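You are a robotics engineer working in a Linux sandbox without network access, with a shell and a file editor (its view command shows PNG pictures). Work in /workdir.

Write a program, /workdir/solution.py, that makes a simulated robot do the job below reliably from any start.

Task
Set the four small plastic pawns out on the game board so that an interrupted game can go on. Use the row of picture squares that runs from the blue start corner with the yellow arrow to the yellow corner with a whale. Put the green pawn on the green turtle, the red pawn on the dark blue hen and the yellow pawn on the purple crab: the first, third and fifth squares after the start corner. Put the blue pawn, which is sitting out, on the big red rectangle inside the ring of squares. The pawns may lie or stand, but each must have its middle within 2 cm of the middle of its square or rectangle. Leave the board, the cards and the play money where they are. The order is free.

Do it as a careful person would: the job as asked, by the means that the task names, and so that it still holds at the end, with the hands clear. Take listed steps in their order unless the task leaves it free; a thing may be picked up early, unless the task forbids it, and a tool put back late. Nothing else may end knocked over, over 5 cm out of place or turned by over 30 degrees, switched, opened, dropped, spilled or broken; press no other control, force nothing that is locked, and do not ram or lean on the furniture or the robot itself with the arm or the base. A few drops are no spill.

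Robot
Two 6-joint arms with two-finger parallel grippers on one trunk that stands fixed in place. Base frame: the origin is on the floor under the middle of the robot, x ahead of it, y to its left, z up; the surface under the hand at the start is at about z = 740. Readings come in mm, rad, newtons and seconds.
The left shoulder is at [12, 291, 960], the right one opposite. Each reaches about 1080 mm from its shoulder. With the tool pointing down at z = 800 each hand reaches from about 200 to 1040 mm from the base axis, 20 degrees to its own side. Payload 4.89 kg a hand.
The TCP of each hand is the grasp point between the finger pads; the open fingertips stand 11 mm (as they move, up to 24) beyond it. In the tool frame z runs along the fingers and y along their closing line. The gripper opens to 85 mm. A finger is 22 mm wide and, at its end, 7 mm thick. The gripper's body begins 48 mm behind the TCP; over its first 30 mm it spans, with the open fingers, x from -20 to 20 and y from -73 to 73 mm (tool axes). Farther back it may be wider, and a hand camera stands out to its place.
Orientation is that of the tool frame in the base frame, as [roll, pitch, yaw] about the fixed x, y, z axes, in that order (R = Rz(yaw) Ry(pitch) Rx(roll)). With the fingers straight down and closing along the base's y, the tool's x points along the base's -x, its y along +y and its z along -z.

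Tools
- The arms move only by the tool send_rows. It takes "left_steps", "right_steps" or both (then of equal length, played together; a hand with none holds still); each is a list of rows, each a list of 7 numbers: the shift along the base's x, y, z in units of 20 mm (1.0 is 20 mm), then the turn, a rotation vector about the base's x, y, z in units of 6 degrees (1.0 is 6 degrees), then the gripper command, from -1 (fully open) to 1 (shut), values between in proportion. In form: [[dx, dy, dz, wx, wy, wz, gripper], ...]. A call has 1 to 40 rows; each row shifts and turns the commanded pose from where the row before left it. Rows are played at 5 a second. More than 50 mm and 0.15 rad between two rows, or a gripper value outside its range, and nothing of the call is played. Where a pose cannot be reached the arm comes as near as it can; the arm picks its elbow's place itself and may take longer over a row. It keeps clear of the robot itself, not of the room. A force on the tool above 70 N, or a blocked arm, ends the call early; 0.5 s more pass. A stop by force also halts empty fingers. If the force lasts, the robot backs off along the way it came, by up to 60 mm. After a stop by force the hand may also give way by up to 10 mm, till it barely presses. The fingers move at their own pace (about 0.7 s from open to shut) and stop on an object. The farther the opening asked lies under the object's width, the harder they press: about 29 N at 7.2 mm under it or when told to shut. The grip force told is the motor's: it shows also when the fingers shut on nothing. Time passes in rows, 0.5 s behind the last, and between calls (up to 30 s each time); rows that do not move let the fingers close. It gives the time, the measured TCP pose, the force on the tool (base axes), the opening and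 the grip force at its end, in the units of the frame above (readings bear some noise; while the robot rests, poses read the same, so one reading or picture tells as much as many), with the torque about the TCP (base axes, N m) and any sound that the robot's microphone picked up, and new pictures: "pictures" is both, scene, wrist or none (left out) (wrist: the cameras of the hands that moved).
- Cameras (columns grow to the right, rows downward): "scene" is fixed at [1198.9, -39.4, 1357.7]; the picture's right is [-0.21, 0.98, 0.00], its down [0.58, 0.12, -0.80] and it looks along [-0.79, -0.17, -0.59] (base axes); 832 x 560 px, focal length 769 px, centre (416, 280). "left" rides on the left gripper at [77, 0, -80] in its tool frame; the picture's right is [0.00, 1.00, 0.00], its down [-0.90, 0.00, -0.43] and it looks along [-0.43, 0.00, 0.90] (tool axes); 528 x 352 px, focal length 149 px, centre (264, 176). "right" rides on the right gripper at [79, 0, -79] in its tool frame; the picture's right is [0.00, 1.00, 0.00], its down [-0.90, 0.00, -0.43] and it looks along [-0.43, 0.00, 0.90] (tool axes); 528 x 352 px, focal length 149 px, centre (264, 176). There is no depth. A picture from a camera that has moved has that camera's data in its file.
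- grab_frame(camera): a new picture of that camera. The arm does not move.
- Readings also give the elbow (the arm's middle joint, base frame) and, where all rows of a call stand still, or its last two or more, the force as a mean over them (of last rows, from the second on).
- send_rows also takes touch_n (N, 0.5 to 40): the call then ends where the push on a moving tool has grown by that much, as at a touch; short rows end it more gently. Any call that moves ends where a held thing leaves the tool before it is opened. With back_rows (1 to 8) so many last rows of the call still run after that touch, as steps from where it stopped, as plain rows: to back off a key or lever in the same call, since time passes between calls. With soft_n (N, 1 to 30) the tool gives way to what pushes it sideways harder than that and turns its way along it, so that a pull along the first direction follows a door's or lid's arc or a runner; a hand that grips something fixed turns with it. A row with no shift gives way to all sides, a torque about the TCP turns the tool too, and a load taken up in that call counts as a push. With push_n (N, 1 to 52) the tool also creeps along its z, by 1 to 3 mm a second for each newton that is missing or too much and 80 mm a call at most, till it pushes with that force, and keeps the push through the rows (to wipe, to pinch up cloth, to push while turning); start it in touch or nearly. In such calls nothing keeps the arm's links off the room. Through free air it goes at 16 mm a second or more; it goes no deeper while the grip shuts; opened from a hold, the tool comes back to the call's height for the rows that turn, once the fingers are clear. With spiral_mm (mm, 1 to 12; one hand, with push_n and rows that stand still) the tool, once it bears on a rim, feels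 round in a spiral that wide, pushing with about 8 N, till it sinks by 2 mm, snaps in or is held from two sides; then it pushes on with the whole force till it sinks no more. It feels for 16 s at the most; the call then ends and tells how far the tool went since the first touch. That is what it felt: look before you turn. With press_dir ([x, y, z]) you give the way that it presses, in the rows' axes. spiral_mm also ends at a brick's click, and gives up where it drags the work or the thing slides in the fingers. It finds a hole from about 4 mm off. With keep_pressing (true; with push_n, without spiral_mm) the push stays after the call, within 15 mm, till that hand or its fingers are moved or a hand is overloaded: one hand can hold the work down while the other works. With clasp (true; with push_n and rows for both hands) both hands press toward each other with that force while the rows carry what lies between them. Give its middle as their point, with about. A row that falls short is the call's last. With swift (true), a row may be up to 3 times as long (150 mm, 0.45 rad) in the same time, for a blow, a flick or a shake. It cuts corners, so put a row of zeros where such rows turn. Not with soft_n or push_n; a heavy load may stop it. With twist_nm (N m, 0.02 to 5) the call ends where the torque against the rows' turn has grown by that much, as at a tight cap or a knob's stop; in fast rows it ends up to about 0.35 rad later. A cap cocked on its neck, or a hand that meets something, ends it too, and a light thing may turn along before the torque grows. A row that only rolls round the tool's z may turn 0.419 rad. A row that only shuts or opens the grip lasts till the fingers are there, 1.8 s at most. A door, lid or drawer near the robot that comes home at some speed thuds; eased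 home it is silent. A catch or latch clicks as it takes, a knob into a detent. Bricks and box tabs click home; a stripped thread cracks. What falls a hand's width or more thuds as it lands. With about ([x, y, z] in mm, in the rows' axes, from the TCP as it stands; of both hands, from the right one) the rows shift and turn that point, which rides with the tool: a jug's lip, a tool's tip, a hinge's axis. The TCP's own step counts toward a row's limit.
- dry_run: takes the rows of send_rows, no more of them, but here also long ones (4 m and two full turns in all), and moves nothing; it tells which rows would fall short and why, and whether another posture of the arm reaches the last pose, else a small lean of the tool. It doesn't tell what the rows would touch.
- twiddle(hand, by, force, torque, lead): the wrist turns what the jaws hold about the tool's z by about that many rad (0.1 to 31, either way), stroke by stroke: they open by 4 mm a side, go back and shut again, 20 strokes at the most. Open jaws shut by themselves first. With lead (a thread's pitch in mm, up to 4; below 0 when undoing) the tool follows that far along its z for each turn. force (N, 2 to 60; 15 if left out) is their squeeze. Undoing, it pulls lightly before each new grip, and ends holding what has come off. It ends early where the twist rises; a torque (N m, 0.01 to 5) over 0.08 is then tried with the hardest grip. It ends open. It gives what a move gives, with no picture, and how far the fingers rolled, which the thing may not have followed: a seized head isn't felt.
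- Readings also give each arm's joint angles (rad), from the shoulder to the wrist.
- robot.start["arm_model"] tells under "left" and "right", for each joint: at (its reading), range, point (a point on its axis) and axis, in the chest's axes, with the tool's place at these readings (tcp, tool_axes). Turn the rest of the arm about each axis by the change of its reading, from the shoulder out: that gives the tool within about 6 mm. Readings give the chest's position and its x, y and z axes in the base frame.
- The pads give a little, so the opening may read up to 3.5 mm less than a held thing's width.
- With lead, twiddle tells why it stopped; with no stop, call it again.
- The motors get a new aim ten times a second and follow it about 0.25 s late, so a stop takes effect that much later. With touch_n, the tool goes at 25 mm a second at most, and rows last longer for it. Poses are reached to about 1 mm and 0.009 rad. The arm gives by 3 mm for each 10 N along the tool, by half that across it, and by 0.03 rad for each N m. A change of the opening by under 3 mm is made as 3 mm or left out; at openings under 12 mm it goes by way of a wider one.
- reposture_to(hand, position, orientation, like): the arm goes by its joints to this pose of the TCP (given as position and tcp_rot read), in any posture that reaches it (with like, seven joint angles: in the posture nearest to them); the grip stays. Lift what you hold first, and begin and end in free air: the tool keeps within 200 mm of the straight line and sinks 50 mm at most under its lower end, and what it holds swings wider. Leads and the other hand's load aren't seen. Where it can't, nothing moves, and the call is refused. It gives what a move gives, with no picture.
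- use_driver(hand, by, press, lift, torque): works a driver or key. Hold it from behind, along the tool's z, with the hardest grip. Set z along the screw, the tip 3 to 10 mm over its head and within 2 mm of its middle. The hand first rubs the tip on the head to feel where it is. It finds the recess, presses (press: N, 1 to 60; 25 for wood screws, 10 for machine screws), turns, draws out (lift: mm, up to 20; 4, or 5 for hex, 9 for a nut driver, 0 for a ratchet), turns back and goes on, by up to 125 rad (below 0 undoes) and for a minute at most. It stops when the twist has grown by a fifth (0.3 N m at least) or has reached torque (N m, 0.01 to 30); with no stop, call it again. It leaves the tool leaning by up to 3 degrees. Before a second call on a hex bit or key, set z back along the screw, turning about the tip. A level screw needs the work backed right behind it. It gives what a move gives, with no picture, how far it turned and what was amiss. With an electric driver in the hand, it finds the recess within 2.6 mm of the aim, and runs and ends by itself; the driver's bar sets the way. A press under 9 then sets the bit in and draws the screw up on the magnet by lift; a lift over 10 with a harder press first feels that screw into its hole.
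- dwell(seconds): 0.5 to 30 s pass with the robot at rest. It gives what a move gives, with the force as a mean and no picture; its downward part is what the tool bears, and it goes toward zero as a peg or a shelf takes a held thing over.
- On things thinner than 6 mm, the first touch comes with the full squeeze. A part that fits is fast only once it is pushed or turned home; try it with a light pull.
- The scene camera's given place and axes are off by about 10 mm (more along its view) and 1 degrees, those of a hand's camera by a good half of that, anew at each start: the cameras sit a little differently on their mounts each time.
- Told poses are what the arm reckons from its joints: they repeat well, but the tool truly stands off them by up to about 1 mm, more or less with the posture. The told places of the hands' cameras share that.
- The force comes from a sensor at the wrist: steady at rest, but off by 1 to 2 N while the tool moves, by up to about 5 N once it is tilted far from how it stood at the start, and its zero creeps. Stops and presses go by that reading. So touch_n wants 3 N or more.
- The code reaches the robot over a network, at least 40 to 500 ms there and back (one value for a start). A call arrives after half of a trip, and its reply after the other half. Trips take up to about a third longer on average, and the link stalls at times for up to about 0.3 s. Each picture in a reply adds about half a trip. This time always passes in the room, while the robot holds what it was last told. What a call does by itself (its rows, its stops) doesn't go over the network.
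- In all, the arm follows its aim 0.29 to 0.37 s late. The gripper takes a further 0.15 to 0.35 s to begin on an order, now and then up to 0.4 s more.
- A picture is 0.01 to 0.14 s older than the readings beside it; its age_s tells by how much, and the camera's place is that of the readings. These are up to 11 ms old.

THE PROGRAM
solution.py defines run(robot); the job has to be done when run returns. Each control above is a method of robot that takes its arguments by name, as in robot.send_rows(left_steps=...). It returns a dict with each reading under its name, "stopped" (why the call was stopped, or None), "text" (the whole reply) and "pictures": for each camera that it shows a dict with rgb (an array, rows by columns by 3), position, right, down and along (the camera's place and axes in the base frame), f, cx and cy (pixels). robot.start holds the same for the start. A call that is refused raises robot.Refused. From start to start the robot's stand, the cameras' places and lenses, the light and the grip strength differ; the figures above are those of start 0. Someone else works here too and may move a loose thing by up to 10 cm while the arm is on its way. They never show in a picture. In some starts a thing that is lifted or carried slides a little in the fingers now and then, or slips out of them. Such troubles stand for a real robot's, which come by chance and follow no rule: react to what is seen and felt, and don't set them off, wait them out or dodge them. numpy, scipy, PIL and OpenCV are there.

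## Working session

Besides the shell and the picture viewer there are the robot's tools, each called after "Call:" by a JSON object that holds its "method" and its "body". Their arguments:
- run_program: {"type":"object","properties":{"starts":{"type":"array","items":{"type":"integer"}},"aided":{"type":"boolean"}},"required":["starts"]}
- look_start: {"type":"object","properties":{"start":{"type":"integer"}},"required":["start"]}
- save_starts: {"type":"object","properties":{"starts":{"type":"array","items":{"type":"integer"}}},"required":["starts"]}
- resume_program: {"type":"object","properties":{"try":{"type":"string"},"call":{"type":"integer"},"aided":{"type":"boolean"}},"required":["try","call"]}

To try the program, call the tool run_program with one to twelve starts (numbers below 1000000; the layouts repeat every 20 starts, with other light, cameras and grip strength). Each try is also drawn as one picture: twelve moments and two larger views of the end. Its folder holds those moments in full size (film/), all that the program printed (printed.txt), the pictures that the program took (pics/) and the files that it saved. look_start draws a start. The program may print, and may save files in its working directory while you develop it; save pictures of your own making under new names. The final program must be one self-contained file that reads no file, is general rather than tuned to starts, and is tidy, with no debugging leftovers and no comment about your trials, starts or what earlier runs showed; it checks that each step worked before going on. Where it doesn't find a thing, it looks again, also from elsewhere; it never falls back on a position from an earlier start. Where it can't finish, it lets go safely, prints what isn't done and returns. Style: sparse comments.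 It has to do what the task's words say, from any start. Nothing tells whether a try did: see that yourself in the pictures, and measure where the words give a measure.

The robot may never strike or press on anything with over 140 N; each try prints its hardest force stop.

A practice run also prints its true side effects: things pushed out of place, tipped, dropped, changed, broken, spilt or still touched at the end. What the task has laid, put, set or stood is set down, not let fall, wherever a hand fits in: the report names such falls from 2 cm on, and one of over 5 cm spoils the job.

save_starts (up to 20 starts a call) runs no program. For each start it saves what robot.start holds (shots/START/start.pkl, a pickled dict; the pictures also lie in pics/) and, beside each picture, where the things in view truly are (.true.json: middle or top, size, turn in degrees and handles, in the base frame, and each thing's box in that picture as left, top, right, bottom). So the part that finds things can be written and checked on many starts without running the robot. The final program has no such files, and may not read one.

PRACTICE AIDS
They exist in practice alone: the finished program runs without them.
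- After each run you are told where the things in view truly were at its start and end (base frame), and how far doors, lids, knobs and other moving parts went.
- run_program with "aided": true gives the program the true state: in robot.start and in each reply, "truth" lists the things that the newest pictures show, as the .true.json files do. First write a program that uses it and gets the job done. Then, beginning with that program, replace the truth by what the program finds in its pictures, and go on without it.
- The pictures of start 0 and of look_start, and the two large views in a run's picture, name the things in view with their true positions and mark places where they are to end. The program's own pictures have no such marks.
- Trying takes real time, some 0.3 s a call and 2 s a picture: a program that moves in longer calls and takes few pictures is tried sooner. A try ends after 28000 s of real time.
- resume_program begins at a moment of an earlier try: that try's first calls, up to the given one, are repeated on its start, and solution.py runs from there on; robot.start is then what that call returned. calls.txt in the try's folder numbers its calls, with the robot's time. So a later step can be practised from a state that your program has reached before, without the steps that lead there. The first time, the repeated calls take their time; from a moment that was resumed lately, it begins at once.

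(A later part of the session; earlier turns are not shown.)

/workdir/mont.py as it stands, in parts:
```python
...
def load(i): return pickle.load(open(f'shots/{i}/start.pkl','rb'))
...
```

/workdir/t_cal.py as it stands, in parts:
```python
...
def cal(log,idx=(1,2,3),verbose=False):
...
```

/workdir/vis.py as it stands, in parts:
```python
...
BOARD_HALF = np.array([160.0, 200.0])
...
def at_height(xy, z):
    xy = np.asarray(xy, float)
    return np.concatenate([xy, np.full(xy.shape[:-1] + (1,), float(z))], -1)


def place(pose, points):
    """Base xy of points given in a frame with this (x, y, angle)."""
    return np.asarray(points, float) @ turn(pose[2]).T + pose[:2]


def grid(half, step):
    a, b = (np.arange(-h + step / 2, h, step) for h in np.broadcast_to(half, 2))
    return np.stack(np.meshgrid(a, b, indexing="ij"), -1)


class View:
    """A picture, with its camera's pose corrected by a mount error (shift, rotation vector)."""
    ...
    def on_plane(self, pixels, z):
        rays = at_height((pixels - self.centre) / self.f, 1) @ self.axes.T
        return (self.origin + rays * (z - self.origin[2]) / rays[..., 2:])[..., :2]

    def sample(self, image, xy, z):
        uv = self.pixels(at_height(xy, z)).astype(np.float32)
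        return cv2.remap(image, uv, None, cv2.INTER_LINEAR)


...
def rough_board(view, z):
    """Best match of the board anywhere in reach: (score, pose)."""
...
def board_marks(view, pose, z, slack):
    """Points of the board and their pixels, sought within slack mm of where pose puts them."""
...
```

View /workdir/v/a.png

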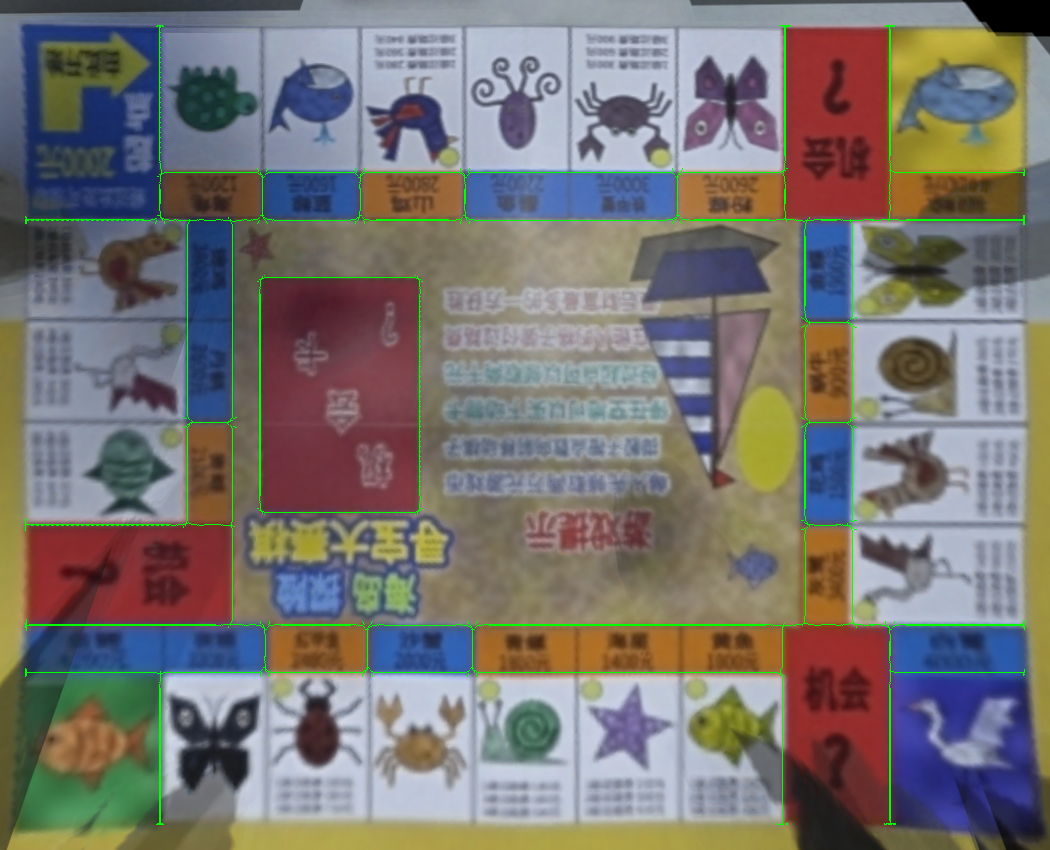

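```bash
cd /workdir; cat > data.py <<'E'
from vis import *
from t_cal import cal
import pickle,glob,json,os
COLS=('green','red','yellow','blue')
def items():
    """(id, tag, camera, view, z, board pose, truth dict)"""
    out=[]
    for f in sorted(glob.glob('runs/00[34]*/log.pkl')):
        log=pickle.load(open(f,'rb')); pose,z,m=cal(log); T={}
        for k,(tag,s) in enumerate(log):
            for t in s['truth']:
                if 'pawn' in t['name']: T[t['name'].split()[0]]=t['centre']+[t['yaw']]
            if tag=='lift': continue
            for c,p in s['pictures'].items():
                if c in m: out.append((f[9:-8]+f':{k}',tag,c,p,m[c],z,pose,dict(T)))
    for d in sorted(glob.glob('shots/*'),key=lambda d:int(d[6:])):
        s=pickle.load(open(d+'/start.pkl','rb')); T={}
        for c in ('left','right','scene'):
            for t in json.load(open(f'{d}/pics/000_{c}.true.json'))['things']:
                if 'pawn' in t['name']: T[t['name'].split()[0]]=t['centre']+[t['yaw']]
                if t['name']=='red card field': B=np.array(t['top'][:2])+[12,73.5]
        p=s['pictures']['scene']; pose=np.append(B,0); m=np.zeros(6)
        sc,rp=rough_board(View(p,m),741); 
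        if sc<.7 or np.abs(rp[:2]-B).max()>30: print(d,'rough',sc,rp,B)
        for slack in (35,8):
            pts,px=board_marks(View(p,m),pose,741,slack)
            sp=np.array([12]*3+[.02]*3)
            m=least_squares(lambda x:np.concatenate([(View(p,x*sp).on_plane(px,741)-place(pose,pts)).ravel(),x]),np.zeros(6),loss='soft_l1',f_scale=.7).x*sp
        out.append((d,'shot','scene',p,m,741,pose,T))
    return out
if __name__=='__main__':
    it=items(); pickle.dump(it,open('items.pkl','wb')); print(len(it))
E
python data.py; cat > t_col.py <<'E'
from vis import *
import pickle
it=pickle.load(open('items.pkl','rb'))
W=np.full((900,1400,3),255,'u1')
def f(rgb):
    l=np.log(rgb.astype('f4')+6); return np.stack([l[...,0]-l[...,1],l[...,2]-l[...,1]],-1)
def dot(uv,col,ox,r=1):
    for u,v in uv.reshape(-1,2): cv2.circle(W,(int(ox+350+u*150),int(400-v*150)),r,col,-1)
C=dict(green=(0,160,0),red=(0,0,255),yellow=(0,200,200),blue=(255,0,0))
rng=np.random.default_rng(0)
for pas in (0,1):
 for id,tag,c,p,m,z,pose,T in it:
    if not(tag in('shot','park') or tag.startswith(('near','check')) and c=='right'): continue
    v=View(p,m); ox=0 if c=='scene' else 700
    if pas==0:
        s=v.sample(v.rgb,place(pose,grid(BOARD_HALF,3)),z).reshape(-1,3); s=s[s.sum(1)>80]; dot(f(s[rng.integers(0,len(s),500)]),(170,170,170),ox,0)
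        s=v.sample(v.rgb,place(pose,grid(50,3)+[70,-290]),z).reshape(-1,3); s=s[s.sum(1)>80]
        if len(s): dot(f(s[rng.integers(0,len(s),100)]),(0,0,0),ox,0)
        continue
    for col,t in T.items():
        if c=='right' and col not in tag: continue
        s=v.sample(v.rgb,np.array(t[:2])+grid((2,5),1)+[0,-4],z+5).reshape(-1,3)
        dot(f(np.median(s,0)),C[col],ox,3)
for ox in (0,700):
  for k in range(-2,3):
    cv2.line(W,(ox+350+k*150,0),(ox+350+k*150,900),(220,220,220)); cv2.line(W,(0,400-k*150),(1400,400-k*150),(220,220,220))
cv2.imwrite('v/a.png',W)
E
python t_col.py
```

```text
shots/0 rough 0.6795947551727295 [645. -10.   0.] [621.   -1.5]
shots/10 rough 0.6955022215843201 [665. -55.   0.] [671.  -50.5]
shots/19 rough 0.6829423904418945 [675.  -5.   0.] [ 6.71e+02 -5.00e-01]
160
```

View /workdir/v/a.png

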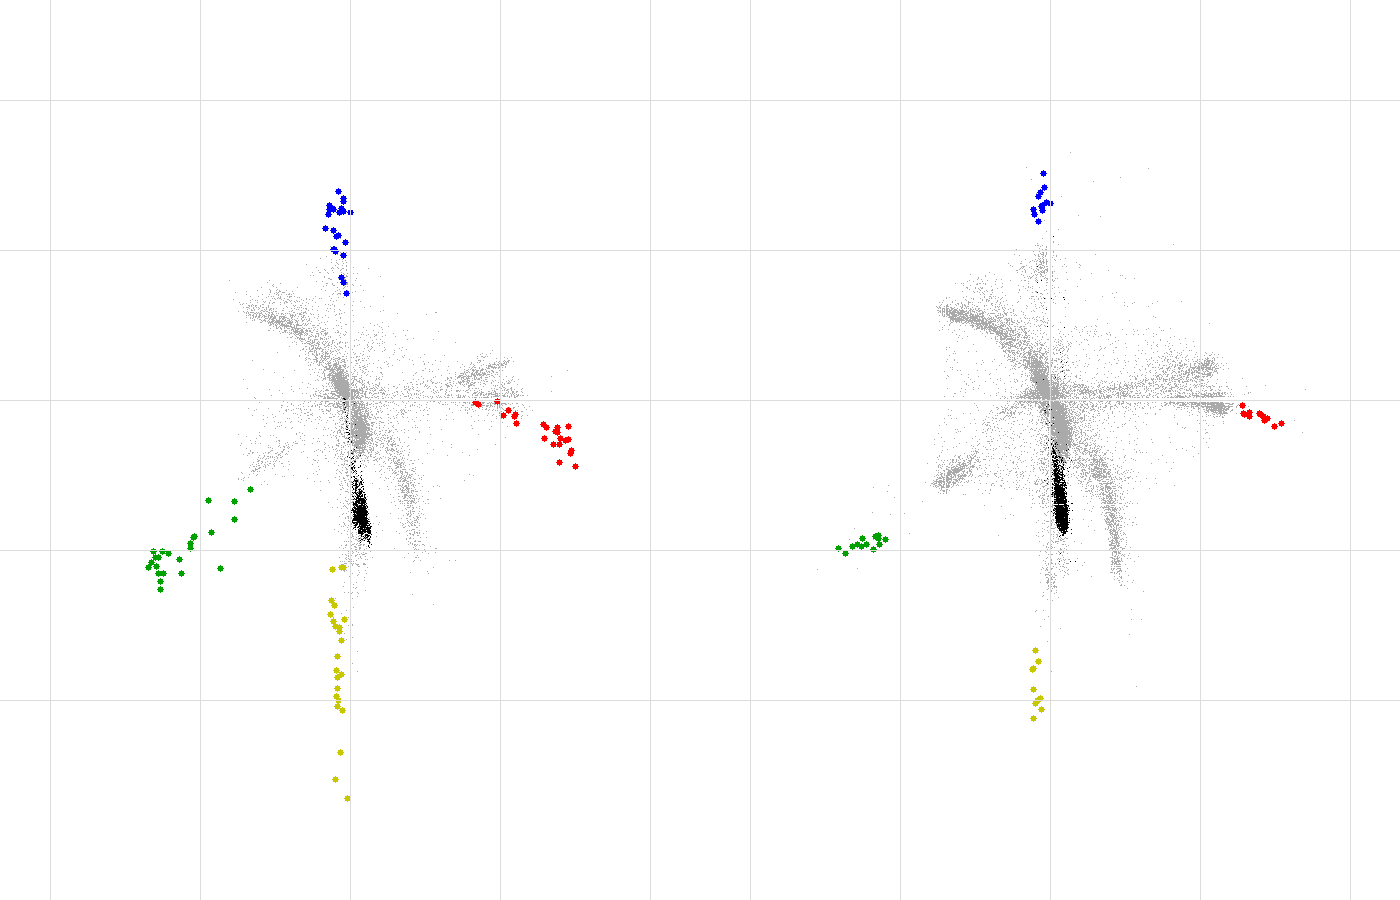

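```bash
cd /workdir; cat > det.py <<'E'
from vis import *
from collections import namedtuple

# Pawn colours as (log R/G, log B/G), and how sharply a different hue counts against them.
PAWN_HUES = {"yellow": ((-0.10, -1.7), 2.5), "red": ((1.35, -0.14), 1.2),
             "green": ((-1.15, -0.95), 0.6), "blue": ((-0.07, 1.25), 0.8)}
PAWN_AXIS_Z = 5.3
Pawn = namedtuple("Pawn", "score xy heading ncc inside contrast")


def likeness(rgb, colour):
    """Per pixel: 0 for grey or another hue, 1 for the pawn's full colour."""
    hue, sharpness = PAWN_HUES[colour]
    hue = np.float32(hue) / np.dot(hue, hue).astype(np.float32)
    r, g, b = np.moveaxis(np.log(cv2.GaussianBlur(rgb.astype(np.float32), (0, 0), 0.5) + 6), -1, 0)
    along = (r - g) * hue[0] + (b - g) * hue[1]
    across = (r - g) * hue[1] - (b - g) * hue[0]
    return np.clip(along - sharpness * np.abs(across), 0, 1)


def pawn_parts():
    """Surface points of the cone and the head, about the pawn's middle, with the head toward +x."""
    t = np.linspace(0, 2 * np.pi, 16, endpoint=False)

    def rings(*sections):
        return np.vstack([np.column_stack([np.full_like(t, x), r * np.cos(t), r * np.sin(t)])
                          for x, r in sections])

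    lat = np.linspace(0, np.pi, 9)
    return rings((-13, 6.6), (5.5, 2.4)), rings(*zip(9 + 4.2 * np.cos(lat), 4.2 * np.sin(lat)))


PAWN_PARTS = pawn_parts()


def outline(heading, sight, step, size):
    """A lying pawn as seen along sight, drawn on the level plane through its middle."""
    lying = Rotation.from_euler("yz", [0.1, heading]).as_matrix()
    image = np.zeros((size, size), np.uint8)
    for part in PAWN_PARTS:
        points = part @ lying.T
        flat = points[:, :2] - points[:, 2:] * sight[:2] / sight[2]
        corners = np.round((flat[:, ::-1] / step + (size - 1) / 2) * 16).astype(np.int32)
        cv2.fillConvexPoly(image, cv2.convexHull(corners), 255, cv2.LINE_8, 4)
    return image.astype(np.float32) / 255


def fit_pawn(view, like, xy, z):
    step, size = 0.7, 67
    sight = at_height(xy, z) - view.origin
    blur = 0.7 * np.linalg.norm(sight) / view.f / step
    cells = xy + grid((size + 22) * step / 2, step)
    seen = view.sample(like, cells, z)

    def match(heading):
        shape = outline(heading, sight, step, size)
        zone = (cv2.GaussianBlur(shape, (0, 0), 3.5 / step) > 0.06).astype(np.float32)
        model = cv2.GaussianBlur(shape, (0, 0), blur)
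        zone /= zone.sum()
        mean_model = (model * zone).sum()
        spread = np.sqrt(((model - mean_model) ** 2 * zone).sum())
        mean = cv2.matchTemplate(seen, zone, cv2.TM_CCORR)
        variance = cv2.matchTemplate(seen * seen, zone, cv2.TM_CCORR) - mean ** 2
        common = cv2.matchTemplate(seen, (model - mean_model) * zone / spread, cv2.TM_CCORR)
        _, ncc, _, (j, i) = cv2.minMaxLoc(common / np.sqrt(np.maximum(variance, 0) + 1e-3))
        contrast = common[i, j] / spread
        inside = mean[i, j] + contrast * (1 - mean_model)
        return Pawn(ncc, cells[i + size // 2, j + size // 2], heading, ncc, inside, contrast)

    def best(headings):
        return max(map(match, headings), key=lambda pawn: pawn.score)

    rough = best(np.radians(np.arange(0, 360, 20)))
    return best(rough.heading + np.radians(np.arange(-12, 13, 3)))


def find_pawns(view, colour, near, radius, z, count=8):
    z += PAWN_AXIS_Z
    like = likeness(view.rgb, colour)
    cells = near + grid(radius + 30, 2)
    flat = view.sample(like, cells, z)
    blobs = cv2.GaussianBlur(flat, (0, 0), 2.2) - cv2.GaussianBlur(flat, (0, 0), 6)
    peaks = (blobs == cv2.dilate(blobs, np.ones((11, 11)))) & (blobs > 0.03)
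    peaks &= np.linalg.norm(cells - near, axis=-1) < radius
    spots = cells[peaks][np.argsort(-blobs[peaks])[:count]]
    return sorted((fit_pawn(view, like, xy, z) for xy in spots), key=lambda pawn: -pawn.score)
E
cat > t_det.py <<'E'
from det import *
import pickle,time,collections
it=pickle.load(open('items.pkl','rb'))
R=collections.defaultdict(list); t0=time.time(); n=0
for id,tag,c,p,m,z,pose,T in it:
    v=View(p,m)
    kind='scene' if c=='scene' and tag in('shot','park','end2') else 'close' if c=='right' and tag[:4] in('near','chec') else 'above' if tag[:5]=='above' else 'wide' if c=='right' and tag in('survey','end','end2') else None
    if not kind: continue
    for col,t in T.items():
        if kind in('close','above'): near=v.origin[:2]+[20,0] if kind=='close' else np.array(t[:2]); rad=80
        else: near=np.array([650.,-200]); rad=400
        if kind=='above' and col not in tag: continue
        ps=find_pawns(v,col,near,rad,z); n+=1
        d=[np.linalg.norm(q.xy-t[:2]) for q in ps]
        tr=[(q,e) for q,e in zip(ps,d) if e<10]; fa=[q for q,e in zip(ps,d) if e>25]
        want=kind=='scene' or col in tag
        R[kind].append((id,tag,col,want,tr[0] if tr else None,fa))
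print(n,time.time()-t0)
pickle.dump(dict(R),open('R.pkl','wb'))
W=np.full((800,1600,3),255,'u1'); C=dict(green=(0,160,0),red=(0,0,255),yellow=(0,180,200),blue=(255,0,0))
for k,(kind,rs) in enumerate(R.items()):
    cv2.putText(W,kind,(k*400+10,20),0,.7,(0,0,0))
    for g in (.6,.7,.8,.9): cv2.line(W,(k*400,int(1250-g*1200)),(k*400+390,int(1250-g*1200)),(200,200,200)); cv2.putText(W,str(g),(k*400,int(1250-g*1200)),0,.4,(0,0,0))
    for g in (0,.5,1): cv2.line(W,(int(k*400+g*330),0),(int(k*400+g*330),800),(200,200,200))
    es=[]
    for id,tag,col,want,tr,fa in rs:
        for q in fa: cv2.drawMarker(W,(int(k*400+q.inside*330),int(1250-q.ncc*1200)),C[col],1,5)
        if tr: q=tr[0]; es.append(tr[1]); cv2.circle(W,(int(k*400+q.inside*330),int(1250-q.ncc*1200)),3,C[col],-1)
        elif want: print('miss',kind,id,tag,col)
    print(kind,np.percentile(es,[50,90,100]).round(1))
cv2.imwrite('v/a.png',W)
E
python t_det.py
```

```text
436 122.66195797920227
miss scene shots/19 shot yellow
scene [1.  2.6 5.3]
wide [1.5 4.2 6.4]
close [1.  1.6 2. ]
above [1.3 3.  3.4]
```

View /workdir/v/a.png

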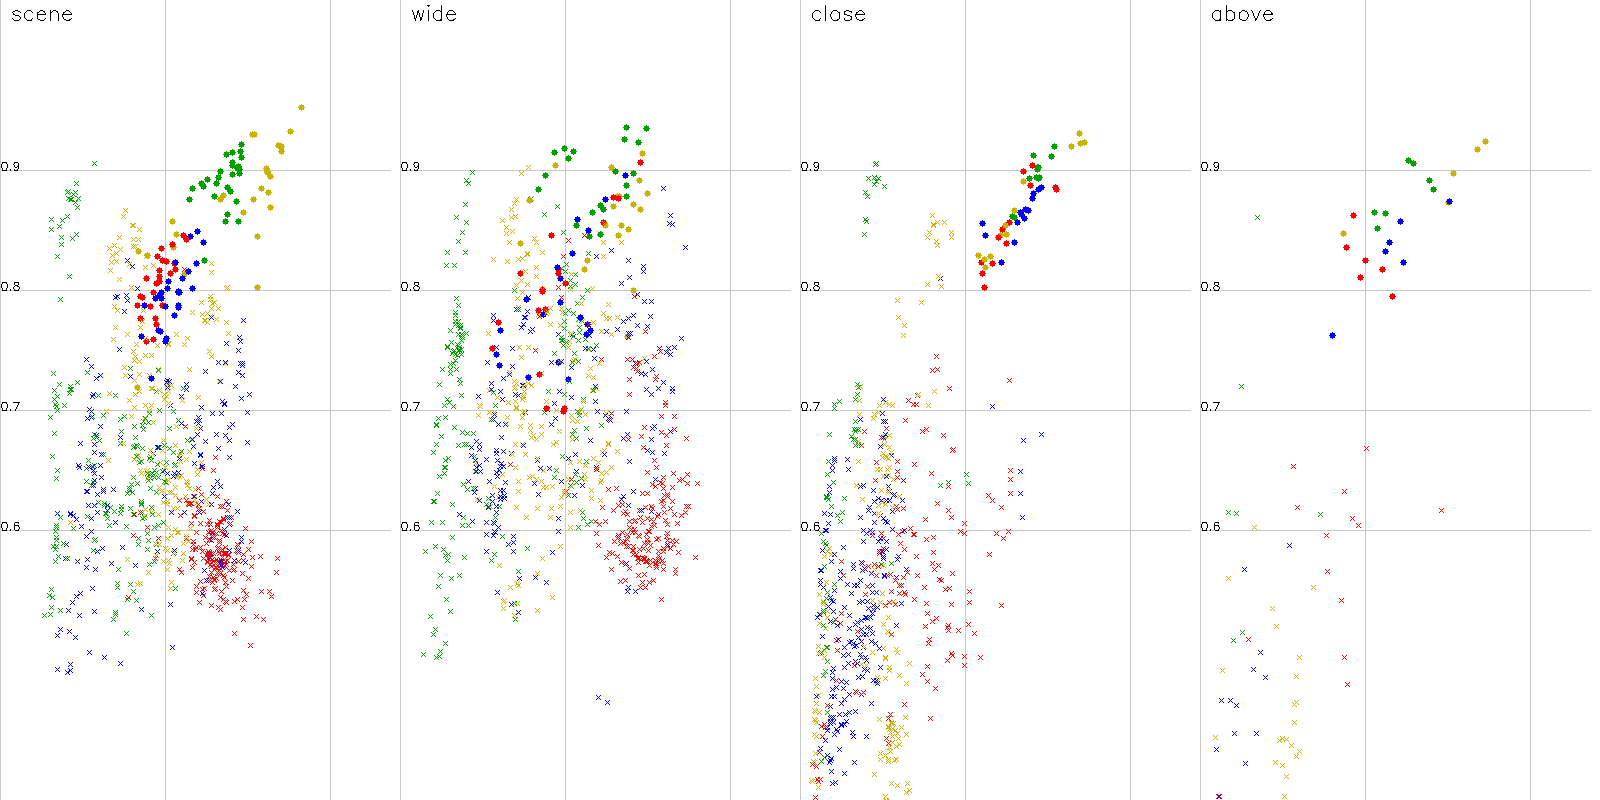

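```bash
cd /workdir; cat > t_show.py <<'E'
from det import *
import pickle
it=pickle.load(open('items.pkl','rb')); R=pickle.load(open('R.pkl','rb'))
def tile(id,c,col,q):
    _,tag,_,p,m,z,pose,T=[x for x in it if x[0]==id and x[2]==c][0]
    v=View(p,m); z+=5.3; cells=q.xy+grid(22,.4)
    a=v.sample(v.rgb,cells,z); l=(v.sample(likeness(v.rgb,col),cells,z)*255).astype('u1'); l=np.dstack([l]*3)
    o=outline(q.heading,at_height(q.xy,z)-v.origin,.4,110)
    cs,_=cv2.findContours((o>.5).astype('u1'),0,1); cv2.drawContours(l,cs,-1,(255,0,0),1)
    cv2.putText(a,f'{q.ncc:.2f} {q.inside:.2f} {col[0]}',(2,12),0,.4,(255,255,255)); return np.vstack([a,l])
rows=[]
for kind,c in (('close','right'),('scene','scene')):
    tr=sorted([(r[4][0].ncc,r[0],r[2],r[4][0]) for r in R[kind] if r[4]],key=lambda x:x[0])
    rows.append(np.hstack([tile(i,c,col,q) for _,i,col,q in tr[::len(tr)//14][:14]]))
    fa=sorted([(q.ncc+min(q.inside,.5),r[0],r[2],q) for r in R[kind] for q in r[5]],key=lambda x:-x[0])
    rows.append(np.hstack([tile(i,c,col,q) for _,i,col,q in fa[::3][:14]]))
cv2.imwrite('v/a.png',np.vstack(rows)[...,::-1])
E
python t_show.py
```

```text
(no output)
```

View /workdir/v/a.png

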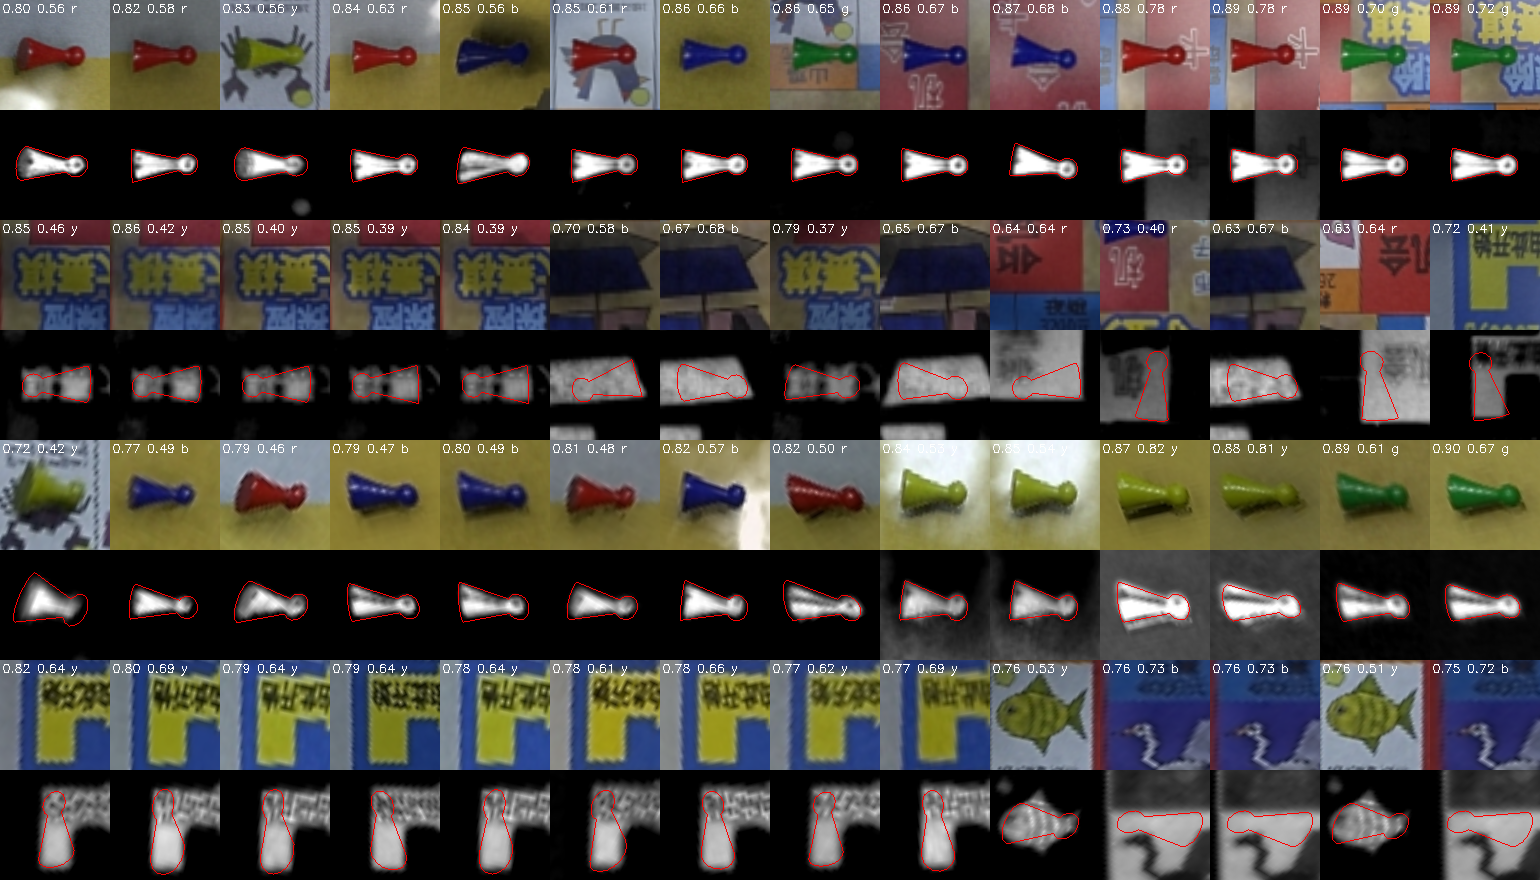

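```bash
cd /workdir; python - <<'E'
s=open('det.py').read()
s=s.replace("model = cv2.GaussianBlur(shape, (0, 0), blur)","model = np.clip((cv2.GaussianBlur(shape, (0, 0), blur) - P['t']) / (1 - P['t']), 0, 1)")
s=s.replace("3.5 / step) > 0.06","P['z'] / step) > 0.06")
s=s.replace("blur = 0.7 * np.linalg.norm(sight) / view.f / step","blur = P['b'] * np.linalg.norm(sight) / view.f / step")
s=s.replace("rings((-13, 6.6), (5.5, 2.4)), rings(*zip(9 + 4.2 * np.cos(lat), 4.2 * np.sin(lat)))","rings((-13+P['s'], 6.5-P['s']), (5.5, 2.4-P['s'])), rings(*zip(9 + (4.2-P['s']) * np.cos(lat), (4.2-P['s']) * np.sin(lat)))")
s=s.replace("PAWN_AXIS_Z = 5.3","PAWN_AXIS_Z = 5.3\nP=dict(t=.3,z=3.5,b=.8,s=.6)")
open('det.py','w').write(s)
E
cat > t_tune.py <<'E'
import det
from det import *
import pickle
it={(x[0],x[2]):x for x in pickle.load(open('items.pkl','rb'))}; R=pickle.load(open('R.pkl','rb'))
cases={}
for kind in R:
    c='scene' if kind=='scene' else 'right'
    tr=[(r[0],r[2],r[4][0]) for r in R[kind] if r[4]]; tr=tr[::max(1,len(tr)//30)]
    fa=sorted([(r[0],r[2],q) for r in R[kind] for q in r[5]],key=lambda x:-x[2].ncc-min(x[2].inside,.5))[:60:2]
    def prep(i,col,q):
        _,tag,_,p,m,z,pose,T=it[i,c]; v=View(p,m); return v,likeness(v.rgb,col),q.xy,z+5.3
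    cases[kind]=[[prep(*x) for x in l] for l in (tr,fa)]
for cfg in (dict(t=0,s=.8,b=.7,z=3.5),dict(t=0,s=1.2,b=.7,z=3.5),dict(t=.3,s=.6,b=.8,z=3.5),dict(t=.3,s=.9,b=.8,z=3.5),dict(t=.3,s=.9,b=.8,z=5),dict(t=.5,s=.6,b=.8,z=3.5)):
    det.P.update(cfg); det.PAWN_PARTS=pawn_parts(); print(cfg)
    for kind,(tr,fa) in cases.items():
        a=np.array([fit_pawn(*x)[3:5] for x in tr]); b=np.array([fit_pawn(*x)[3:5] for x in fa])
        print('  ',kind,'true ncc',np.percentile(a[:,0],[0,10,50]).round(2),'in',np.percentile(a[:,1],[0,50]).round(2),'false ncc',np.percentile(b[:,0],[100,90,50]).round(2),'(in>.5)',b[b[:,1]>.5,0].max(initial=0).round(2))
E
python t_tune.py
```

```text
{'t': 0, 's': 0.8, 'b': 0.7, 'z': 3.5}
   scene true ncc [0.82 0.86 0.9 ] in [0.51 0.69] false ncc [0.84 0.82 0.77] (in>.5) 0.79
   wide true ncc [0.78 0.84 0.93] in [0.37 0.71] false ncc [0.92 0.87 0.8 ] (in>.5) 0.92
   close true ncc [0.9  0.91 0.95] in [0.65 0.82] false ncc [0.92 0.9  0.71] (in>.5) 0.87
   above true ncc [0.84 0.88 0.92] in [0.51 0.7 ] false ncc [0.77 0.63 0.46] (in>.5) 0.65
{'t': 0, 's': 1.2, 'b': 0.7, 'z': 3.5}
   scene true ncc [0.75 0.88 0.92] in [0.57 0.75] false ncc [0.8  0.78 0.74] (in>.5) 0.78
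   wide true ncc [0.76 0.83 0.94] in [0.41 0.76] false ncc [0.91 0.85 0.79] (in>.5) 0.91
   close true ncc [0.87 0.91 0.96] in [0.71 0.9 ] false ncc [0.92 0.87 0.69] (in>.5) 0.86
   above true ncc [0.81 0.87 0.92] in [0.55 0.76] false ncc [0.78 0.62 0.47] (in>.5) 0.63
{'t': 0.3, 's': 0.6, 'b': 0.8, 'z': 3.5}
   scene true ncc [0.79 0.88 0.92] in [0.54 0.7 ] false ncc [0.83 0.79 0.74] (in>.5) 0.78
   wide true ncc [0.77 0.83 0.94] in [0.41 0.76] false ncc [0.91 0.84 0.76] (in>.5) 0.91
   close true ncc [0.89 0.91 0.95] in [0.67 0.83] false ncc [0.91 0.88 0.7 ] (in>.5) 0.86
   above true ncc [0.82 0.87 0.93] in [0.52 0.72] false ncc [0.76 0.61 0.46] (in>.5) 0.62
{'t': 0.3, 's': 0.9, 'b': 0.8, 'z': 3.5}
   scene true ncc [0.75 0.87 0.93] in [0.58 0.75] false ncc [0.8  0.77 0.71] (in>.5) 0.77
   wide true ncc [0.75 0.81 0.94] in [0.44 0.78] false ncc [0.89 0.83 0.74] (in>.5) 0.89
   close true ncc [0.86 0.91 0.95] in [0.71 0.89] false ncc [0.91 0.86 0.67] (in>.5) 0.86
   above true ncc [0.81 0.85 0.92] in [0.54 0.75] false ncc [0.77 0.61 0.46] (in>.5) 0.62
{'t': 0.3, 's': 0.9, 'b': 0.8, 'z': 5}
   scene true ncc [0.78 0.88 0.93] in [0.58 0.75] false ncc [0.81 0.78 0.72] (in>.5) 0.78
   wide true ncc [0.75 0.82 0.95] in [0.44 0.79] false ncc [0.9  0.83 0.73] (in>.5) 0.9
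   close true ncc [0.87 0.92 0.96] in [0.71 0.89] false ncc [0.91 0.86 0.69] (in>.5) 0.83
   above true ncc [0.79 0.83 0.92] in [0.54 0.75] false ncc [0.77 0.6  0.46] (in>.5) 0.6
{'t': 0.5, 's': 0.6, 'b': 0.8, 'z': 3.5}
   scene true ncc [0.75 0.87 0.92] in [0.57 0.73] false ncc [0.8  0.76 0.71] (in>.5) 0.77
   wide true ncc [0.73 0.79 0.94] in [0.45 0.79] false ncc [0.88 0.8  0.7 ] (in>.5) 0.88
   close true ncc [0.87 0.9  0.95] in [0.7  0.87] false ncc [0.9  0.87 0.68] (in>.5) 0.86
   above true ncc [0.81 0.86 0.92] in [0.53 0.73] false ncc [0.76 0.61 0.46] (in>.5) 0.0
```

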